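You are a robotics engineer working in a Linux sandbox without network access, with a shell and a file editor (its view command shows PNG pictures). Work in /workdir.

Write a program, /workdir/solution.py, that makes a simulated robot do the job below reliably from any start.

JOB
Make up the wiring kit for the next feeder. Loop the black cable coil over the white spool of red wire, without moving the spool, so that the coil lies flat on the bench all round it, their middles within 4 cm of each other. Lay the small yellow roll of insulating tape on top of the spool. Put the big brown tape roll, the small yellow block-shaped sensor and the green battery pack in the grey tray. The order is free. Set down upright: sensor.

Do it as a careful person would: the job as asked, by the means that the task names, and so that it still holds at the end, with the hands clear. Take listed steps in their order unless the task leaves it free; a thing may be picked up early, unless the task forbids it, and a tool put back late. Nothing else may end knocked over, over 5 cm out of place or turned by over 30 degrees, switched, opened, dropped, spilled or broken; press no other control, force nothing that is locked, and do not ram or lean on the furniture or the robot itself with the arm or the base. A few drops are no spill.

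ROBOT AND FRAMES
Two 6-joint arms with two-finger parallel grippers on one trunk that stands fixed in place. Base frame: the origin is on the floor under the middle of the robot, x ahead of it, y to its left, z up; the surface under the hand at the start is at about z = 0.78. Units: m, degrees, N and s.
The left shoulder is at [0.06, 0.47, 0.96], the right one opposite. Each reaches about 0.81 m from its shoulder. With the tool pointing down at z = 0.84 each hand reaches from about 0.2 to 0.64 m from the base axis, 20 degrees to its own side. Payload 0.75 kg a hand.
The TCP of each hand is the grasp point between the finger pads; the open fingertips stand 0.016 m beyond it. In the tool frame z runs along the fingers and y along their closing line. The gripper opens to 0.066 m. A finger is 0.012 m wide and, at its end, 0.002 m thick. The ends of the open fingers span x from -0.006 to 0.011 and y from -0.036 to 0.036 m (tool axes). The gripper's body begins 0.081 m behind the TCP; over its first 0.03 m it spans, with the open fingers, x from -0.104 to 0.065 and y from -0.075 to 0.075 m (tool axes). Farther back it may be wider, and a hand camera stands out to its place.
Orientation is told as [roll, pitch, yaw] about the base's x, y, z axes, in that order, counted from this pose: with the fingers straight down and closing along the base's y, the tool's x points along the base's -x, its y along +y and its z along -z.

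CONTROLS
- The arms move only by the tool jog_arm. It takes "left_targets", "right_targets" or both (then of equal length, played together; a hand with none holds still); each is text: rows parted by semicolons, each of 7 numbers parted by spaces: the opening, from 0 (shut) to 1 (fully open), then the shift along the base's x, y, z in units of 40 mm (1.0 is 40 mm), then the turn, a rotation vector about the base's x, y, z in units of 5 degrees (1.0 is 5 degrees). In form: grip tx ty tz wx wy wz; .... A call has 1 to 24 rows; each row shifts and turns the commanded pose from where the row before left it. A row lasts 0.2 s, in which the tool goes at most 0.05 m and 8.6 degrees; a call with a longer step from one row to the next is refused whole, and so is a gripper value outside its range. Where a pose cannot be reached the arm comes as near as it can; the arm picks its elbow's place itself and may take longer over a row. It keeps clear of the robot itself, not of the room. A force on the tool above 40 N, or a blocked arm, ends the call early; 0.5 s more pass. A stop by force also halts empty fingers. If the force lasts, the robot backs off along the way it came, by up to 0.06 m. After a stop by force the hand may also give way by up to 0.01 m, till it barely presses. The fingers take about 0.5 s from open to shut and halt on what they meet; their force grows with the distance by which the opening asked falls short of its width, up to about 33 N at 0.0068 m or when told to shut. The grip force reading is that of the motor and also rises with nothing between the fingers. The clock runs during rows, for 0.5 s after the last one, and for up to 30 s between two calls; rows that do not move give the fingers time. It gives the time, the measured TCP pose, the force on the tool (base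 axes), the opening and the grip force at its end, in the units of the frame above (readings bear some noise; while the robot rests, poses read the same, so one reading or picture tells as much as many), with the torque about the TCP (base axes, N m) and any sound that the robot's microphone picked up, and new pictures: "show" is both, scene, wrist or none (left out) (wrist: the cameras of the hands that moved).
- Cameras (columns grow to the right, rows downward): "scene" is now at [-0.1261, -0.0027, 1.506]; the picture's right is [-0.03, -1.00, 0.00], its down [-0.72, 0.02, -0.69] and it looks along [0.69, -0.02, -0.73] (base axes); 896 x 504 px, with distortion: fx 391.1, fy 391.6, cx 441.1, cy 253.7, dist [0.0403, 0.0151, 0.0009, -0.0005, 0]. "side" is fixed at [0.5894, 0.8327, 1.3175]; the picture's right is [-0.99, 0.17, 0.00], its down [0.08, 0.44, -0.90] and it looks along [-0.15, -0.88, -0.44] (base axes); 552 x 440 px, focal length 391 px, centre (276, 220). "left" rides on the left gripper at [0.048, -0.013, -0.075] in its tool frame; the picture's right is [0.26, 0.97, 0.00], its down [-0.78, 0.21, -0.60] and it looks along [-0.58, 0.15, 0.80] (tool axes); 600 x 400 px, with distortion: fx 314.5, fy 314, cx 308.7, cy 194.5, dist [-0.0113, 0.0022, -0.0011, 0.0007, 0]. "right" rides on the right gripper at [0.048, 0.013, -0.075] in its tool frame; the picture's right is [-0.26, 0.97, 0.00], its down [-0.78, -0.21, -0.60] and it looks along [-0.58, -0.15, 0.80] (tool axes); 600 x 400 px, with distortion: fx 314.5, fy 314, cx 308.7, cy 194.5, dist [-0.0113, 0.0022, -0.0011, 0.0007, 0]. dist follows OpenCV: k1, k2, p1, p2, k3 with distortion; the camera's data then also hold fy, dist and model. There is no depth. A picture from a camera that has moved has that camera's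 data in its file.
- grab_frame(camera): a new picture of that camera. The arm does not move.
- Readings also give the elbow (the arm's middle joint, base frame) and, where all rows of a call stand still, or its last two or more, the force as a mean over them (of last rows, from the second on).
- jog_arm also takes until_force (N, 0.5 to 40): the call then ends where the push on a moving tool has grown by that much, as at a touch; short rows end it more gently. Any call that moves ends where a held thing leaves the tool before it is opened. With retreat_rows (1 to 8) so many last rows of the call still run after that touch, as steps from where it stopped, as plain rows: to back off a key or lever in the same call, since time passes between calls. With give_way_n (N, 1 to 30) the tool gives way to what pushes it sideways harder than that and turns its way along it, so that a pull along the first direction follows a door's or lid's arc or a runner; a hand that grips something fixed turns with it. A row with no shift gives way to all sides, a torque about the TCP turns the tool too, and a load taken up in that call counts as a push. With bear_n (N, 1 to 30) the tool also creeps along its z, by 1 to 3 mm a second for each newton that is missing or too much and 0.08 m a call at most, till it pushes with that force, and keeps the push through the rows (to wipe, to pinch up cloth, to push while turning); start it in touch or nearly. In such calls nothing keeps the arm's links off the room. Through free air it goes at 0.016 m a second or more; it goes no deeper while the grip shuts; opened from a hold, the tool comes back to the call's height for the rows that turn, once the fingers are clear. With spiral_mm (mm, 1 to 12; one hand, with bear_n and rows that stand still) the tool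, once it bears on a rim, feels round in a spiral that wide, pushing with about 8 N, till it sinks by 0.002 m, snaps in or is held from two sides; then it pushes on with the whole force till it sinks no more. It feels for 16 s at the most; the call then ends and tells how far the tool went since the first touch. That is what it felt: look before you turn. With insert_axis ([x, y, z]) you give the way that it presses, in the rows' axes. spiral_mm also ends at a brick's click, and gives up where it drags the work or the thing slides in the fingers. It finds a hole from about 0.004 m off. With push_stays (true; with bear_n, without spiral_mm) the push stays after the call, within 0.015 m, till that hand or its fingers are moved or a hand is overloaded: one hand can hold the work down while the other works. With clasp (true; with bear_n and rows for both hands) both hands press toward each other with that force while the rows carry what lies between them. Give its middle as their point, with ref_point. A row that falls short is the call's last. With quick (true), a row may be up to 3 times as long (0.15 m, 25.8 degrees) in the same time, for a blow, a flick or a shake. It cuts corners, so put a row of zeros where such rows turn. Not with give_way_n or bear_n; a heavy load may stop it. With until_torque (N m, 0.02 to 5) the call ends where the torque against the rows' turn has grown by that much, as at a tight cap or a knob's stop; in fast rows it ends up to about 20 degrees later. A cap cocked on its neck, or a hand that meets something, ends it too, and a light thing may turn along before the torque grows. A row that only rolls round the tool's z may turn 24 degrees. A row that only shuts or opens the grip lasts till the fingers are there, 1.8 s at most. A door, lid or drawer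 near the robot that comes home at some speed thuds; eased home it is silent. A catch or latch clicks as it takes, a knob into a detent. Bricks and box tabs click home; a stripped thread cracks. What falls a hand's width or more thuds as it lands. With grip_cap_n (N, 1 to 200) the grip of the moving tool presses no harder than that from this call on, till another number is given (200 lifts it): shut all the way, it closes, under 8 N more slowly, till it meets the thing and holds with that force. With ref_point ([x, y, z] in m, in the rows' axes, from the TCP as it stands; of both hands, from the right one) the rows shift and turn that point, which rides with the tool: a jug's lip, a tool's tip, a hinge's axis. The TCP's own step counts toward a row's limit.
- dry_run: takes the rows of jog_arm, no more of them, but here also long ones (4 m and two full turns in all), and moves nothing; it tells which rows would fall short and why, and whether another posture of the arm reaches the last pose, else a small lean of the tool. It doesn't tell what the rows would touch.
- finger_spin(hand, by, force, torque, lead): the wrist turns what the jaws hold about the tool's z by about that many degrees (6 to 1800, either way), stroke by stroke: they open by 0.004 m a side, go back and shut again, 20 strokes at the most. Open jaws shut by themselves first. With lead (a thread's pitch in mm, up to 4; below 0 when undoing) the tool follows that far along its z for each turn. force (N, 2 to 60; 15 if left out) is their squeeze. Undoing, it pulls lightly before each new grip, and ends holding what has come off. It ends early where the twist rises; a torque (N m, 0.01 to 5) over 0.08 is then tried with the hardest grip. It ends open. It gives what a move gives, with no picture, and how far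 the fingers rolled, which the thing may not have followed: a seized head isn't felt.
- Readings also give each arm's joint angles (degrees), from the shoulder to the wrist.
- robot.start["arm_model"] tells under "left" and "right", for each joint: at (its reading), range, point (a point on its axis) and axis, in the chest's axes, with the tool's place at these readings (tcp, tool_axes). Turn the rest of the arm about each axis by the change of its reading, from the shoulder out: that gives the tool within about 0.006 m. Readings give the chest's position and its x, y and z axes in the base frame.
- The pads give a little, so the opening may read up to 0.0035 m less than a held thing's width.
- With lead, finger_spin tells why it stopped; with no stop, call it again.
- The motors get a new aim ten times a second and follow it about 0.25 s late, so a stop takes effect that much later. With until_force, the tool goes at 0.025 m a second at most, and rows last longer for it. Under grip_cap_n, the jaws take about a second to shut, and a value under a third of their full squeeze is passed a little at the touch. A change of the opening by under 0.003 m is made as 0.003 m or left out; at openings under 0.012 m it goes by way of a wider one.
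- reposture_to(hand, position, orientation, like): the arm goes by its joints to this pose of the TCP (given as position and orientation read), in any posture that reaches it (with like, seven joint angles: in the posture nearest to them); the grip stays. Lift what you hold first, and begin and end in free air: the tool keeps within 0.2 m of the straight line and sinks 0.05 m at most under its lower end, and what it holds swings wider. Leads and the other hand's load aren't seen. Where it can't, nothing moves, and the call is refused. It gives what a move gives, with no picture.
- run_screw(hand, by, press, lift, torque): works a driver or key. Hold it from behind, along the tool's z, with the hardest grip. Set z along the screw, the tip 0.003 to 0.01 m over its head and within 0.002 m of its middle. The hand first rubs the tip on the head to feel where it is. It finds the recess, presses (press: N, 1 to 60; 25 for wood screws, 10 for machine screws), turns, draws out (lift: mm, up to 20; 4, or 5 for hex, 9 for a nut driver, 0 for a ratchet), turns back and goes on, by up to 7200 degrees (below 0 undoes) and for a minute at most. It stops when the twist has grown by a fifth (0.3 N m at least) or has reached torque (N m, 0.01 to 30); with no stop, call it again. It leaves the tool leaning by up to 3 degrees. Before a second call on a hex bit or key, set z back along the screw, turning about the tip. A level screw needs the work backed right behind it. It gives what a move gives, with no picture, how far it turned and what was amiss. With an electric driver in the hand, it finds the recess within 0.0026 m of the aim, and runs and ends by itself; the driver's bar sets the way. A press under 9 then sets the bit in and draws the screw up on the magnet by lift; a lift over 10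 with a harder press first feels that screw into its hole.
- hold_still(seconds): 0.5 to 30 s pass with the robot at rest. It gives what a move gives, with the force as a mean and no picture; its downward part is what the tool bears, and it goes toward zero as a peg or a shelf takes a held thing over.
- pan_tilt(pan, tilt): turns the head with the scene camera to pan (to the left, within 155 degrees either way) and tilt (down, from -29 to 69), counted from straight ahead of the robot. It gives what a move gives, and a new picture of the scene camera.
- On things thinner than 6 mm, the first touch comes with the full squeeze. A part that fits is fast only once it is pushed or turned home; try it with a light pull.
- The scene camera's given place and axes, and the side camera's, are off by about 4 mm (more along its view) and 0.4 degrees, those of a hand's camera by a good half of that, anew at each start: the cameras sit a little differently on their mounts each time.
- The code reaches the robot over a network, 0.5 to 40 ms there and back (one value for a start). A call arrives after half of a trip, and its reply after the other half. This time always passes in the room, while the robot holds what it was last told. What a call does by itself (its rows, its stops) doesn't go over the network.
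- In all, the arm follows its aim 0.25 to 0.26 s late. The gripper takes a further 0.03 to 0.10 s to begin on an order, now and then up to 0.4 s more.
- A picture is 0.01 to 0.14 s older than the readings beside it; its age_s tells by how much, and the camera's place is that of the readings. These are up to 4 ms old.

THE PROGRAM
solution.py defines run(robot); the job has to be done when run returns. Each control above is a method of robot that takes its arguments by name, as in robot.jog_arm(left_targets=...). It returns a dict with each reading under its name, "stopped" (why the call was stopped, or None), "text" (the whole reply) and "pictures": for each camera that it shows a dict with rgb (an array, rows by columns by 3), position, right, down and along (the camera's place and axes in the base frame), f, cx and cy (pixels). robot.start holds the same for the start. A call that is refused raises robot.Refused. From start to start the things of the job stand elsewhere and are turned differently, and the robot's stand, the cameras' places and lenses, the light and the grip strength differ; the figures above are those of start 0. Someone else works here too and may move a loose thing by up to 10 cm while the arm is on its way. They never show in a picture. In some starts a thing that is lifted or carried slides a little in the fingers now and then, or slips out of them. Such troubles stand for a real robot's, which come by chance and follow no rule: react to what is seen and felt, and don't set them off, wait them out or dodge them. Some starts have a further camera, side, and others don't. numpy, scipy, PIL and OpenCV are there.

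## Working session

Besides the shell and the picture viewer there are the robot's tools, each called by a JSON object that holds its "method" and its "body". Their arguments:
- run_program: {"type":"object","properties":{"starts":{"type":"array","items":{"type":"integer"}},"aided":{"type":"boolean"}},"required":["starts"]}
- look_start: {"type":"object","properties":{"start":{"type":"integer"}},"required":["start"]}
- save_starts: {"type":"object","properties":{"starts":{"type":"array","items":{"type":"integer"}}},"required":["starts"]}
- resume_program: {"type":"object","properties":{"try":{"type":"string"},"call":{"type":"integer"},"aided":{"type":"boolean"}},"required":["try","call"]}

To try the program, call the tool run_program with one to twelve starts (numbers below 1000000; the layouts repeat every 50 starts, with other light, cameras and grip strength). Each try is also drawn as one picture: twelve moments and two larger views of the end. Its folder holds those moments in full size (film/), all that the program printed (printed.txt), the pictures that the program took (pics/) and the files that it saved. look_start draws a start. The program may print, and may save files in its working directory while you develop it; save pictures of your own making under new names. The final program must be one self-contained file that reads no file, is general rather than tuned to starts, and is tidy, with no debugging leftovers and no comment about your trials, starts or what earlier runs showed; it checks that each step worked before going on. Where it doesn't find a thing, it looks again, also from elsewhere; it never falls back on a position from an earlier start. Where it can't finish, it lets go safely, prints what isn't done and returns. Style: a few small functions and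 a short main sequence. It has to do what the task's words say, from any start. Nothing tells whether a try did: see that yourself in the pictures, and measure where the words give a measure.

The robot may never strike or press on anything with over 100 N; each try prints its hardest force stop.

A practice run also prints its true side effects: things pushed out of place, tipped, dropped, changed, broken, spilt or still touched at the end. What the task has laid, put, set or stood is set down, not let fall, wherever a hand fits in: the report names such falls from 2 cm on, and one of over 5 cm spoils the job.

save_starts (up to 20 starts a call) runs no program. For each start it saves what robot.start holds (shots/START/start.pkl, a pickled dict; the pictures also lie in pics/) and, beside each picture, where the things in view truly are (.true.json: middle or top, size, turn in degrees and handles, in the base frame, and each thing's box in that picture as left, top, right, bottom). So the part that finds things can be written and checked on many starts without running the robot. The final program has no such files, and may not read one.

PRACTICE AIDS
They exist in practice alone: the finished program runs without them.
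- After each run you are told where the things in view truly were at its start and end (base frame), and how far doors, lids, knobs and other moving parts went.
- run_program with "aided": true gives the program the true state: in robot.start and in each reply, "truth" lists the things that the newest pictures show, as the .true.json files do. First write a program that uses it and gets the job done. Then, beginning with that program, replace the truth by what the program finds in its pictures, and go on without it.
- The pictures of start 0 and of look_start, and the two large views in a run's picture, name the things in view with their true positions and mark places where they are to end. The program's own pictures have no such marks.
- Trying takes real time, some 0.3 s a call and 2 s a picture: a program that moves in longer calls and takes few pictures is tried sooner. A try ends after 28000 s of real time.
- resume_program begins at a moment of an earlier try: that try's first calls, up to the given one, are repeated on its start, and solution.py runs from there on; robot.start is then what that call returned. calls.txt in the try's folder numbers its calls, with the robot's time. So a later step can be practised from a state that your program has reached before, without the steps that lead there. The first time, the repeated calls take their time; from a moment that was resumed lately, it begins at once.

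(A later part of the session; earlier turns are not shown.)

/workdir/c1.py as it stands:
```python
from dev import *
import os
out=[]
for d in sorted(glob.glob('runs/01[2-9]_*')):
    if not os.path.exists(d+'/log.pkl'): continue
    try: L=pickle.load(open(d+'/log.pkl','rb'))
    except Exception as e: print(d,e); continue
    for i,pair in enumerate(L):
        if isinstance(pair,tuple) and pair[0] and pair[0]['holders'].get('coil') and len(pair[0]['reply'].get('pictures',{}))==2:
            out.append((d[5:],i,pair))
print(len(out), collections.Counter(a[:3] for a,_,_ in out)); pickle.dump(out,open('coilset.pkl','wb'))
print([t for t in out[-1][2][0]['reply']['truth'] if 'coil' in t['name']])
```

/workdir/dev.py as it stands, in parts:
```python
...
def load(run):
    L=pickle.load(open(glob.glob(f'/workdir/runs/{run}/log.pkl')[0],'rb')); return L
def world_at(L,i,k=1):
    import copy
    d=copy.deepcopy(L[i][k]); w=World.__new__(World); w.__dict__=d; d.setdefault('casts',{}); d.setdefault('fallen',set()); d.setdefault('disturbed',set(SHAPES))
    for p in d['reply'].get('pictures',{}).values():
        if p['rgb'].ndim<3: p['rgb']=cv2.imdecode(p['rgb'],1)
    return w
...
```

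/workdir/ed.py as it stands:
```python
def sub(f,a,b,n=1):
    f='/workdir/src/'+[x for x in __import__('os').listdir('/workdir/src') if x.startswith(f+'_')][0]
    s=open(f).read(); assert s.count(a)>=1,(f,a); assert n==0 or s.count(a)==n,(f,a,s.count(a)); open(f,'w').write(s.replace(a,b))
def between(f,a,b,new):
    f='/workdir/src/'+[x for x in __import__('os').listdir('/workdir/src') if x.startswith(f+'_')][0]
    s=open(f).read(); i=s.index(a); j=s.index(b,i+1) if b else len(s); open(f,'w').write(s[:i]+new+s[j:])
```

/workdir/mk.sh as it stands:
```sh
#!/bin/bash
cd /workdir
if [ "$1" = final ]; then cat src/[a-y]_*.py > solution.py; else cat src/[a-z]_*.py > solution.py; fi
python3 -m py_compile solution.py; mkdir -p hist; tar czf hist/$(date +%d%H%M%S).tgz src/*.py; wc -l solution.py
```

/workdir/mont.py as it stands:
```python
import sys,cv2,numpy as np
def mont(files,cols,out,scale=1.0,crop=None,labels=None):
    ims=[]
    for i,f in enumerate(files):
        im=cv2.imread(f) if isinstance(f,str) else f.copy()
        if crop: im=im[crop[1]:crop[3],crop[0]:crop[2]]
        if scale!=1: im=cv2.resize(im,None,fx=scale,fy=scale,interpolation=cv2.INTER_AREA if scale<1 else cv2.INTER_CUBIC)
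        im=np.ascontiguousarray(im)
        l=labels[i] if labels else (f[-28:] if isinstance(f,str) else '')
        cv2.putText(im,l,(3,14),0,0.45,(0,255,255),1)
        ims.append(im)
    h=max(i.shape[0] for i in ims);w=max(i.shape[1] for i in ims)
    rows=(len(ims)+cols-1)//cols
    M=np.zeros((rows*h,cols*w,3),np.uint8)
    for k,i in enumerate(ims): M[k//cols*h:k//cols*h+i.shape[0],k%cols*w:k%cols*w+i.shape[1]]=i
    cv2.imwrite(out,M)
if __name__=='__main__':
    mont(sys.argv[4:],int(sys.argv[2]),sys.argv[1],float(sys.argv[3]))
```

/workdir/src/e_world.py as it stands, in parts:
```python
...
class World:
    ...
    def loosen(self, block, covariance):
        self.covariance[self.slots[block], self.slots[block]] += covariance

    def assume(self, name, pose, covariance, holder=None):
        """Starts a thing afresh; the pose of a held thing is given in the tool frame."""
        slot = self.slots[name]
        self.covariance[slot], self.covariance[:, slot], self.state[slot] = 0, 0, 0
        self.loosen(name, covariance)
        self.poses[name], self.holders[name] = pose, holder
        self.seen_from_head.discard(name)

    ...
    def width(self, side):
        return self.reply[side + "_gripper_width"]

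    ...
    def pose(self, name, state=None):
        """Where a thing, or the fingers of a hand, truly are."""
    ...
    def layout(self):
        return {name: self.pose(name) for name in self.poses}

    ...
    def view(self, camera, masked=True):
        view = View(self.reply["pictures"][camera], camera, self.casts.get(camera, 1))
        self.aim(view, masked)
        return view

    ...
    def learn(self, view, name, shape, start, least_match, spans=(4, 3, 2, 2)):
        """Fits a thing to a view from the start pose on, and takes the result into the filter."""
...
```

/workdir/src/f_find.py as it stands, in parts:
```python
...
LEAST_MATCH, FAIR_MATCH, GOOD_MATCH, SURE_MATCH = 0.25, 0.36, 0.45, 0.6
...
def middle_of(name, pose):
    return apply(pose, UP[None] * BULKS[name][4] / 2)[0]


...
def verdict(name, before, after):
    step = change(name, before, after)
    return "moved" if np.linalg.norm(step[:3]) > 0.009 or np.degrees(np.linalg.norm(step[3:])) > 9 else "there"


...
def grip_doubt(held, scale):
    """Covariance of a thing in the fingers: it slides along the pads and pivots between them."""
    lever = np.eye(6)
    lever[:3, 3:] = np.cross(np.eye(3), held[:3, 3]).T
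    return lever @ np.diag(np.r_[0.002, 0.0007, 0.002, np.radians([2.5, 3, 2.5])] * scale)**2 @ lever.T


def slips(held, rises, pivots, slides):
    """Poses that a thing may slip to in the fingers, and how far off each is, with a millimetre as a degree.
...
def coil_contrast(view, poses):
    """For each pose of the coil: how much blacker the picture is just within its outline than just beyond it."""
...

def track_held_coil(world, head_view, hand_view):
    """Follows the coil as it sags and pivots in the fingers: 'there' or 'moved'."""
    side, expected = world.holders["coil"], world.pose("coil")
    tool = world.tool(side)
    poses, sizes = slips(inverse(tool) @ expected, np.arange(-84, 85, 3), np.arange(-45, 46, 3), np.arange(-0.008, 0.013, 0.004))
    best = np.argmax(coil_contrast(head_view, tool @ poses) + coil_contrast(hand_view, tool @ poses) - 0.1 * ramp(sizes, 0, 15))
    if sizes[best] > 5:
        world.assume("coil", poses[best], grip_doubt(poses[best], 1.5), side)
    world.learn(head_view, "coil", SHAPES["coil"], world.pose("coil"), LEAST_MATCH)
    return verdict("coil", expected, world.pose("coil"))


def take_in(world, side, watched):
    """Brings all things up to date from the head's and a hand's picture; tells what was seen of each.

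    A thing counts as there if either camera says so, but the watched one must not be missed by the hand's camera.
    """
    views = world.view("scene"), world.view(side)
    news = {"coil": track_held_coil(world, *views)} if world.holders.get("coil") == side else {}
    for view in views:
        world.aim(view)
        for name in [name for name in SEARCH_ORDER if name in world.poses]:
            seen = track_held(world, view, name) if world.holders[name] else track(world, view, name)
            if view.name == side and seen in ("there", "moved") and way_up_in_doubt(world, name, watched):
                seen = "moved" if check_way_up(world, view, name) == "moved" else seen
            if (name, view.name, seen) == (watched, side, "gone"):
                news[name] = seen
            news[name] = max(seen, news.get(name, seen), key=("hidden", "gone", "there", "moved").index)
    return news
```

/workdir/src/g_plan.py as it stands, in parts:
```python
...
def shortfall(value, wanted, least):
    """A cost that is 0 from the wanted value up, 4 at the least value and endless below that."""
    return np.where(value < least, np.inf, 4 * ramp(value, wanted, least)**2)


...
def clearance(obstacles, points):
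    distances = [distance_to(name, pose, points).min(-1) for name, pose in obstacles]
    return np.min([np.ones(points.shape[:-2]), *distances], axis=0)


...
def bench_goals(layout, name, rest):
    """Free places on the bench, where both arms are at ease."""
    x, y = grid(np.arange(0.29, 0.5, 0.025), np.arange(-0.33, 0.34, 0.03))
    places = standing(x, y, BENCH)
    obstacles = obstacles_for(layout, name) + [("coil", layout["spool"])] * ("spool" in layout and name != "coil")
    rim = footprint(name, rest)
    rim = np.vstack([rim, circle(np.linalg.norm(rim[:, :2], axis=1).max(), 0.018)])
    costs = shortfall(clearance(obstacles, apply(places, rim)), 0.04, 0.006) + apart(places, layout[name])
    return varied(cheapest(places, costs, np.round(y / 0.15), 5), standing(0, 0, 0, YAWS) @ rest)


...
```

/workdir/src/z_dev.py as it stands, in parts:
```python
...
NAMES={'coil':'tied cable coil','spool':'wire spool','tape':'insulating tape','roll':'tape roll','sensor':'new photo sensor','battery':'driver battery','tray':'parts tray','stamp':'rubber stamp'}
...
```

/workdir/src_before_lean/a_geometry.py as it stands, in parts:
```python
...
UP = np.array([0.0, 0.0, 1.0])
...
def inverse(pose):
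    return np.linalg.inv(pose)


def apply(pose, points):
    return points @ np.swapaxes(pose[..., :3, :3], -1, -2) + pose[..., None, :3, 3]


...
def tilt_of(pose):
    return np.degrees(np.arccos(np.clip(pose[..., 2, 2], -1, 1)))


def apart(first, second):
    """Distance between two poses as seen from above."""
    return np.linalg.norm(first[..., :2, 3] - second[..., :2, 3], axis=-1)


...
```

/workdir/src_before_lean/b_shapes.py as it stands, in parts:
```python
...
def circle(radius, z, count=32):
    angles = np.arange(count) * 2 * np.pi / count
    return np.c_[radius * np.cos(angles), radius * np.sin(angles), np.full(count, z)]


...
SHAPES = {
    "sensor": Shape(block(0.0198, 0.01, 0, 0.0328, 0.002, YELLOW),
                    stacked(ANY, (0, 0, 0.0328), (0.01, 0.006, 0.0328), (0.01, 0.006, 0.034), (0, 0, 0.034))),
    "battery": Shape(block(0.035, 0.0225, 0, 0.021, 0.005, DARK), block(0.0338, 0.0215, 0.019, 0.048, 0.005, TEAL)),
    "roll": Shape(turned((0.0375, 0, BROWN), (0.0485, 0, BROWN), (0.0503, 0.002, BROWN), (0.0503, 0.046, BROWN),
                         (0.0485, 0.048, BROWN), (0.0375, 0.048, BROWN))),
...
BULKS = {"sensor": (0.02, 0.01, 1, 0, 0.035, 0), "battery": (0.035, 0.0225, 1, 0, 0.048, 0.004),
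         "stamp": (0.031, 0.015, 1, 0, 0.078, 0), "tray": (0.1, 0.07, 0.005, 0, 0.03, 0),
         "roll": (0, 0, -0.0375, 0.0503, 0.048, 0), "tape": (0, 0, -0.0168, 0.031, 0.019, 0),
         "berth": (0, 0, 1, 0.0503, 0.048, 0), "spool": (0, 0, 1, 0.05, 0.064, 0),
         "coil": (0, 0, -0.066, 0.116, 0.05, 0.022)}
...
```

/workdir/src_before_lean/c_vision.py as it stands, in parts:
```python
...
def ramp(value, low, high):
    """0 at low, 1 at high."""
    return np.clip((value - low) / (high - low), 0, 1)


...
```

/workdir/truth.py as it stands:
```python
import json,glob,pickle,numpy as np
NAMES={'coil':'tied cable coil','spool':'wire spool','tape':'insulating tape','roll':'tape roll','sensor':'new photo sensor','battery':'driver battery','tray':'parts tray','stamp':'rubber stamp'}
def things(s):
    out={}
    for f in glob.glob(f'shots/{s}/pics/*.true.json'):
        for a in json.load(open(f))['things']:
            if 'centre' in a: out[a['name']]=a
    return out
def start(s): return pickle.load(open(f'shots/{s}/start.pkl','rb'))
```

```bash
cd /workdir && export OMP_NUM_THREADS=1; sed -i "s#runs/01\[2-9\]_\*#runs/0[23]*_*#" c1.py && python3 - <<'E'
from dev import *
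import os
out=[]
for d in sorted(glob.glob('runs/0[23]*_*')):
    if not os.path.exists(d+'/log.pkl'): continue
    try: L=pickle.load(open(d+'/log.pkl','rb'))
    except Exception as e: print(d,e); continue
    first=True
    for i,pair in enumerate(L):
        if isinstance(pair,tuple) and pair[0] and pair[0]['holders'].get('coil') and len(pair[0]['reply'].get('pictures',{}))==2:
            out.append((d[5:],i,(pair[0],)))
print(len(out), collections.Counter(a[:3] for a,_,_ in out)); pickle.dump(out,open('coilset2.pkl','wb'))
E
cat > c5.py <<'E'
import dev,sys,os
from dev import *
from multiprocessing import Pool
S=pickle.load(open('coilset2.pkl','rb'))
def err(w,n='coil'):
    a=[t for t in w.reply.get('truth',[]) if t['name']==NAMES[n] and 'centre' in t]
    if not a: return None
    a=a[0]; p=w.pose(n); return np.r_[(apply(p,np.array([[0,0,BULKS[n][4]/2]]))[0]-a['centre'])*1000,tilt_of(p)-a['tilt'],a['tilt']].round().astype(int)
def one(k):
    run,i,pair=S[k]; w=world_at([pair],0,0); side=w.holders['coil']; t=time.time()
    if w.width(side)<.01: return None
    w.loosen('coil',grip_doubt(w.poses['coil'],.4)); e0=err(w)
    if e0 is None: return None
    r=dev.track_held_coil(w,w.view('scene'),w.view(side))
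    return k,run,i,r,e0,err(w),time.time()-t
if __name__=='__main__':
    with Pool(2) as P: R=[r for r in P.map(one,range(len(S)),4) if r]
    pickle.dump(R,open(sys.argv[1],'wb'))
    E=np.array([r[5] for r in R]); print(len(R),'rms',np.sqrt((E[:,:4]**2).mean(0)).round(1),'t',np.mean([r[-1] for r in R]).round(2),collections.Counter(r[3] for r in R))
    for r in R:
        if np.abs(r[5][:3]).max()>11 or abs(r[5][3])>7: print(*r[:6])
E
time python3 c5.py c5_old.pkl
```

```text
546 Counter({'022': 94, '035': 54, '025': 52, '026': 52, '032': 51, '034': 35, '020': 33, '024': 31, '021': 28, '023': 26, '031': 26, '033': 25, '030': 20, '029': 19})
546 rms [5.3 4.2 7.9 4.4] t 1.45 Counter({'there': 439, 'moved': 107})
71 022_start23 13 moved [-44  46  47 -68  70] [ 15 -12 -31   8  70]
72 022_start23 14 moved [-16   3  82 -22  51] [-27   8  20 -34  51]
73 022_start23 15 moved [-18  -6  15 -28  28] [ 29  -1 -60  36  28]
74 022_start23 16 there [-17  -4  -1  -1  28] [-17  -4  -1  -1  28]
75 022_start23 17 there [-17  -4  -1  -1  28] [-16  -4   0  -2  28]
76 022_start23 18 there [-16  -4   0  -2  28] [-16  -4   3  -3  28]
77 022_start23 19 there [-16  -4   3  -3  28] [-14  -3   8  -7  28]
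78 022_start23 20 moved [-15  -3   8  -7  28] [-13   0  19 -13  28]
79 022_start23 21 there [-13  -1  15 -11  28] [-13  -1  14 -11  28]
80 022_start23 22 there [-13  -1  14 -11  28] [-13   0  17  -8  28]
81 022_start23 23 there [-12   1  17  -8  28] [-12   1  17  -9  28]
82 022_start23 24 there [-12   1  16  -7  28] [-11   1  16  -7  28]
83 022_start23 25 there [-12   1  16  -7  28] [-11   1  15  -7  28]
84 022_start23 26 there [-11   1  15  -7  28] [-11   1  15  -7  28]
85 022_start23 27 there [-11   1  15  -6  28] [-11   0  15  -9  28]
86 022_start23 28 there [-11   0  16  -9  28] [-11   0  14  -8  28]
87 022_start23 29 there [-11   0  14  -8  28] [-11   0  13  -7  28]
88 022_start23 30 there [-11   0  13  -7  28] [-11  -1  13  -6  28]
89 022_start23 31 there [-11  -1  13  -6  28] [-10  -1  13  -5  28]
90 022_start23 32 there [-10  -1  12  -5  28] [-10  -1  12  -5  28]
91 022_start23 33 there [-9 -1 11 -4 28] [-9 -1 12 -4 28]
190 024_start2 15 moved [-3  4  2  2 58] [15 -7  6 -1 58]
476 034_start109 17 moved [ -9  -9  11 -10  11] [-21   4  58  23  11]
478 034_start109 19 moved [-2 -6  4 -4  4] [-29  39 -60  51   4]
504 035_start114 12 moved [  9   6  54 -19  19] [-54  47 116  54  19]
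505 035_start114 17 moved [ -1   7 -32 -18  18] [  6   6 -14   0  18]
506 035_start114 18 there [  8   8 -12  -5   5] [  7   7 -13  -4   5]
507 035_start114 19 there [  8   7 -13  -5   5] [  8   6 -14  -4   5]
real	6m43.410s
user	11m27.962s
sys	1m32.721s
```

```bash
cd /workdir && export OMP_NUM_THREADS=1; cat > e1.py <<'E'
from ed import *
between('f','def track_held_coil','def take_in','''def track_held_coil(world, head_view, hand_view):
    """Follows the coil as it sags, pivots and slides in the fingers, which hardly ever takes it upward: 'there' or 'moved'."""
    side, expected = world.holders["coil"], world.pose("coil")
    tool = world.tool(side)
    poses, sizes = slips(inverse(tool) @ expected, np.arange(-84, 85, 3), np.arange(-45, 46, 3), np.arange(-0.012, 0.029, 0.004))
    rises = middle_of("coil", tool @ poses)[:, 2] - max(middle_of("coil", expected)[2], tool[2, 3])
    poses, sizes, rises = (values[rises < 0.04] for values in (poses, sizes, rises))
    contrast = coil_contrast(head_view, tool @ poses) + coil_contrast(hand_view, tool @ poses)
    best = np.argmax(contrast - 0.1 * ramp(sizes, 0, 15) - 0.15 * ramp(rises, 0.01, 0.04))
    if sizes[best] > 5:
        world.assume("coil", poses[best], grip_doubt(poses[best], 1.5), side)
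    world.learn(head_view, "coil", SHAPES["coil"], world.pose("coil"), LEAST_MATCH)
    return verdict("coil", expected, world.pose("coil"))


''')
sub('f','return apply(pose, UP[None] * BULKS[name][4] / 2)[0]','return apply(pose, UP[None] * BULKS[name][4] / 2)[..., 0, :]')
E
python3 e1.py; cat > c6.py <<'E'
from c5 import *
with Pool(2) as P:
    for r in P.map(one,[70,71,72,73,74,189,190,191,475,476,477,478,503,504,505,506,507]): print(*r)
E
python3 c6.py
```

```text
70 022_start23 12 moved [-10  26  68 -48  48] [-5 -1  7 -1 48] 1.8411056995391846
71 022_start23 13 moved [-44  46  47 -68  70] [  9  -9 -19   5  70] 1.5015192031860352
72 022_start23 14 moved [-16   3  82 -22  51] [-27   9  22 -34  51] 1.8357810974121094
73 022_start23 15 moved [-18  -6  15 -28  28] [-20 -11  13   2  28] 1.8643133640289307
74 022_start23 16 there [-17  -4  -1  -1  28] [-17  -4  -1  -1  28] 1.5631935596466064
189 024_start2 14 there [-2  7  5  0 60] [-4  4  2  2 60] 2.122893810272217
190 024_start2 15 moved [-3  4  2  2 58] [15 -7  6 -1 58] 1.8123106956481934
191 024_start2 16 moved [18 -2  3 -2 57] [-14   2  10   5  57] 1.8507983684539795
475 034_start108 22 there [-6 -4  4 -1  1] [-8 -3  3  2  1] 1.3918709754943848
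476 034_start109 17 there [ -9  -9  11 -10  11] [-9 -7 13 -8 11] 1.7507238388061523
477 034_start109 18 moved [-14  -3  61  -4  24] [-5 -2  6  2 24] 2.0808684825897217
478 034_start109 19 moved [-2 -6  4 -4  4] [-24  39 -71  51   4] 1.6387860774993896
503 035_start113 15 there [ 2  3 -2 -1  1] [ 3  2 -2  0  1] 1.2357103824615479
504 035_start114 12 moved [  9   6  54 -19  19] [ 2  4 -4  0 19] 1.3515973091125488
505 035_start114 17 there [ -1   7 -32 -18  18] [ -3   5 -28 -13  18] 1.2932724952697754
506 035_start114 18 there [  8   8 -12  -5   5] [ 2  7 -7 -1  5] 1.730882167816162
507 035_start114 19 there [  8   7 -13  -5   5] [ 3  6 -8 -1  5] 1.7264113426208496
```

```bash
cd /workdir && export OMP_NUM_THREADS=1; cat > e1.py <<'E'
from ed import *
sub('f','''    poses, sizes, rises = (values[rises < 0.04] for values in (poses, sizes, rises))
    contrast = coil_contrast(head_view, tool @ poses) + coil_contrast(hand_view, tool @ poses)
    best = np.argmax(contrast - 0.1 * ramp(sizes, 0, 15) - 0.15 * ramp(rises, 0.01, 0.04))
''','''    poses, sizes = poses[rises < 0.04], sizes[rises < 0.04]
    best = np.argmax(coil_contrast(head_view, tool @ poses) + coil_contrast(hand_view, tool @ poses) - 0.1 * ramp(sizes, 0, 15))
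''')
E
python3 e1.py; python3 c6.py; python3 - <<'E'
import cv2,numpy as np
a=cv2.imread('start0/pics/000_side.png'); b=cv2.imread('start0/pics/000_scene.png'); print(a.shape,b.shape)
a=cv2.resize(a,None,fx=504/a.shape[0],fy=504/a.shape[0]); b=cv2.resize(b,(896,504)); cv2.imwrite('v/a.png',np.hstack([a,b]))
E
```

```text
70 022_start23 12 moved [-10  26  68 -48  48] [-5 -1  7 -1 48] 1.5587882995605469
71 022_start23 13 moved [-44  46  47 -68  70] [  9  -9 -19   5  70] 1.463310956954956
72 022_start23 14 moved [-16   3  82 -22  51] [-27   9  22 -34  51] 1.6890904903411865
73 022_start23 15 moved [-18  -6  15 -28  28] [-20 -11  13   2  28] 1.8589131832122803
74 022_start23 16 there [-17  -4  -1  -1  28] [-17  -4  -1  -1  28] 1.5213546752929688
189 024_start2 14 there [-2  7  5  0 60] [-4  4  2  2 60] 2.3444063663482666
190 024_start2 15 moved [-3  4  2  2 58] [15 -7  6 -1 58] 1.7801976203918457
191 024_start2 16 moved [18 -2  3 -2 57] [-14   2  10   5  57] 1.8273611068725586
475 034_start108 22 there [-6 -4  4 -1  1] [-8 -3  3  2  1] 1.4663429260253906
476 034_start109 17 moved [ -9  -9  11 -10  11] [-17  -2  47  14  11] 1.8774046897888184
477 034_start109 18 moved [-14  -3  61  -4  24] [-5 -2  6  2 24] 2.3471240997314453
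478 034_start109 19 moved [-2 -6  4 -4  4] [-24  39 -71  51   4] 1.9818897247314453
503 035_start113 15 there [ 2  3 -2 -1  1] [ 3  2 -2  0  1] 1.2965822219848633
504 035_start114 12 moved [  9   6  54 -19  19] [ 2  4 -4  0 19] 1.327965497970581
505 035_start114 17 moved [ -1   7 -32 -18  18] [  4   5 -10   0  18] 1.3809332847595215
506 035_start114 18 there [  8   8 -12  -5   5] [ 2  7 -7 -1  5] 1.763465166091919
507 035_start114 19 there [  8   7 -13  -5   5] [ 3  6 -8 -1  5] 1.3270089626312256
(440, 552, 3) (504, 896, 3)
```

View /workdir/v/a.png

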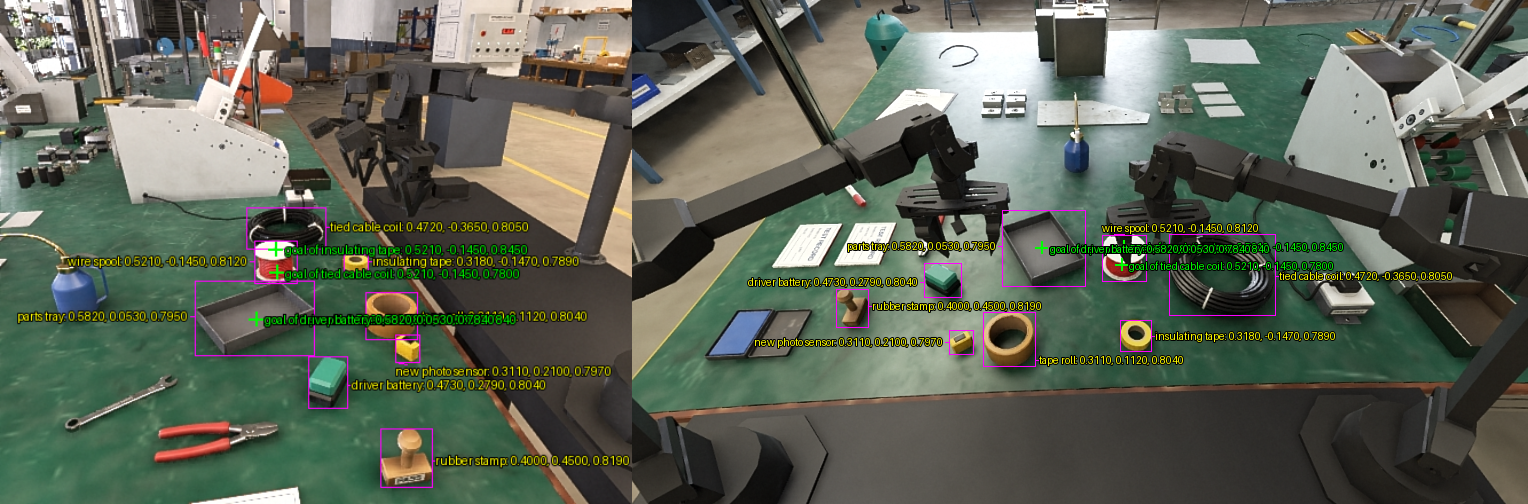

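```bash
cd /workdir && export OMP_NUM_THREADS=1; cat > e1.py <<'E'
from ed import *
sub('g','''    rim = np.vstack([rim, circle(np.linalg.norm(rim[:, :2], axis=1).max(), 0.018)])
    costs = shortfall(clearance(obstacles, apply(places, rim)), 0.04, 0.006) + apart(places, layout[name])
''','''    rims = apply(places, np.vstack([rim, circle(np.linalg.norm(rim[:, :2], axis=1).max(), 0.018)]))
    costs = shortfall(clearance(obstacles, rims), 0.04, 0.006) + shortfall(rims[..., 0].min(-1), 0.235, 0.2) + apart(places, layout[name])
''')
sub('g','"""Free places on the bench, where both arms are at ease."""','"""Free places on the bench, away from its front edge, where both arms are at ease."""')
E
python3 e1.py; time python3 c5.py c5_new.pkl | grep -v 022_start23
```

```text
546 rms [4.6 3.7 5.6 3.4] t 1.42 Counter({'there': 438, 'moved': 108})
190 024_start2 15 moved [-3  4  2  2 58] [15 -7  6 -1 58]
191 024_start2 16 moved [18 -2  3 -2 57] [-14   2  10   5  57]
476 034_start109 17 moved [ -9  -9  11 -10  11] [-17  -2  47  14  11]
478 034_start109 19 moved [-2 -6  4 -4  4] [-24  39 -71  51   4]
real	6m33.736s
user	10m43.729s
sys	2m1.516s
```

```bash
cd /workdir && ./mk.sh
```

```text
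1857 solution.py
```

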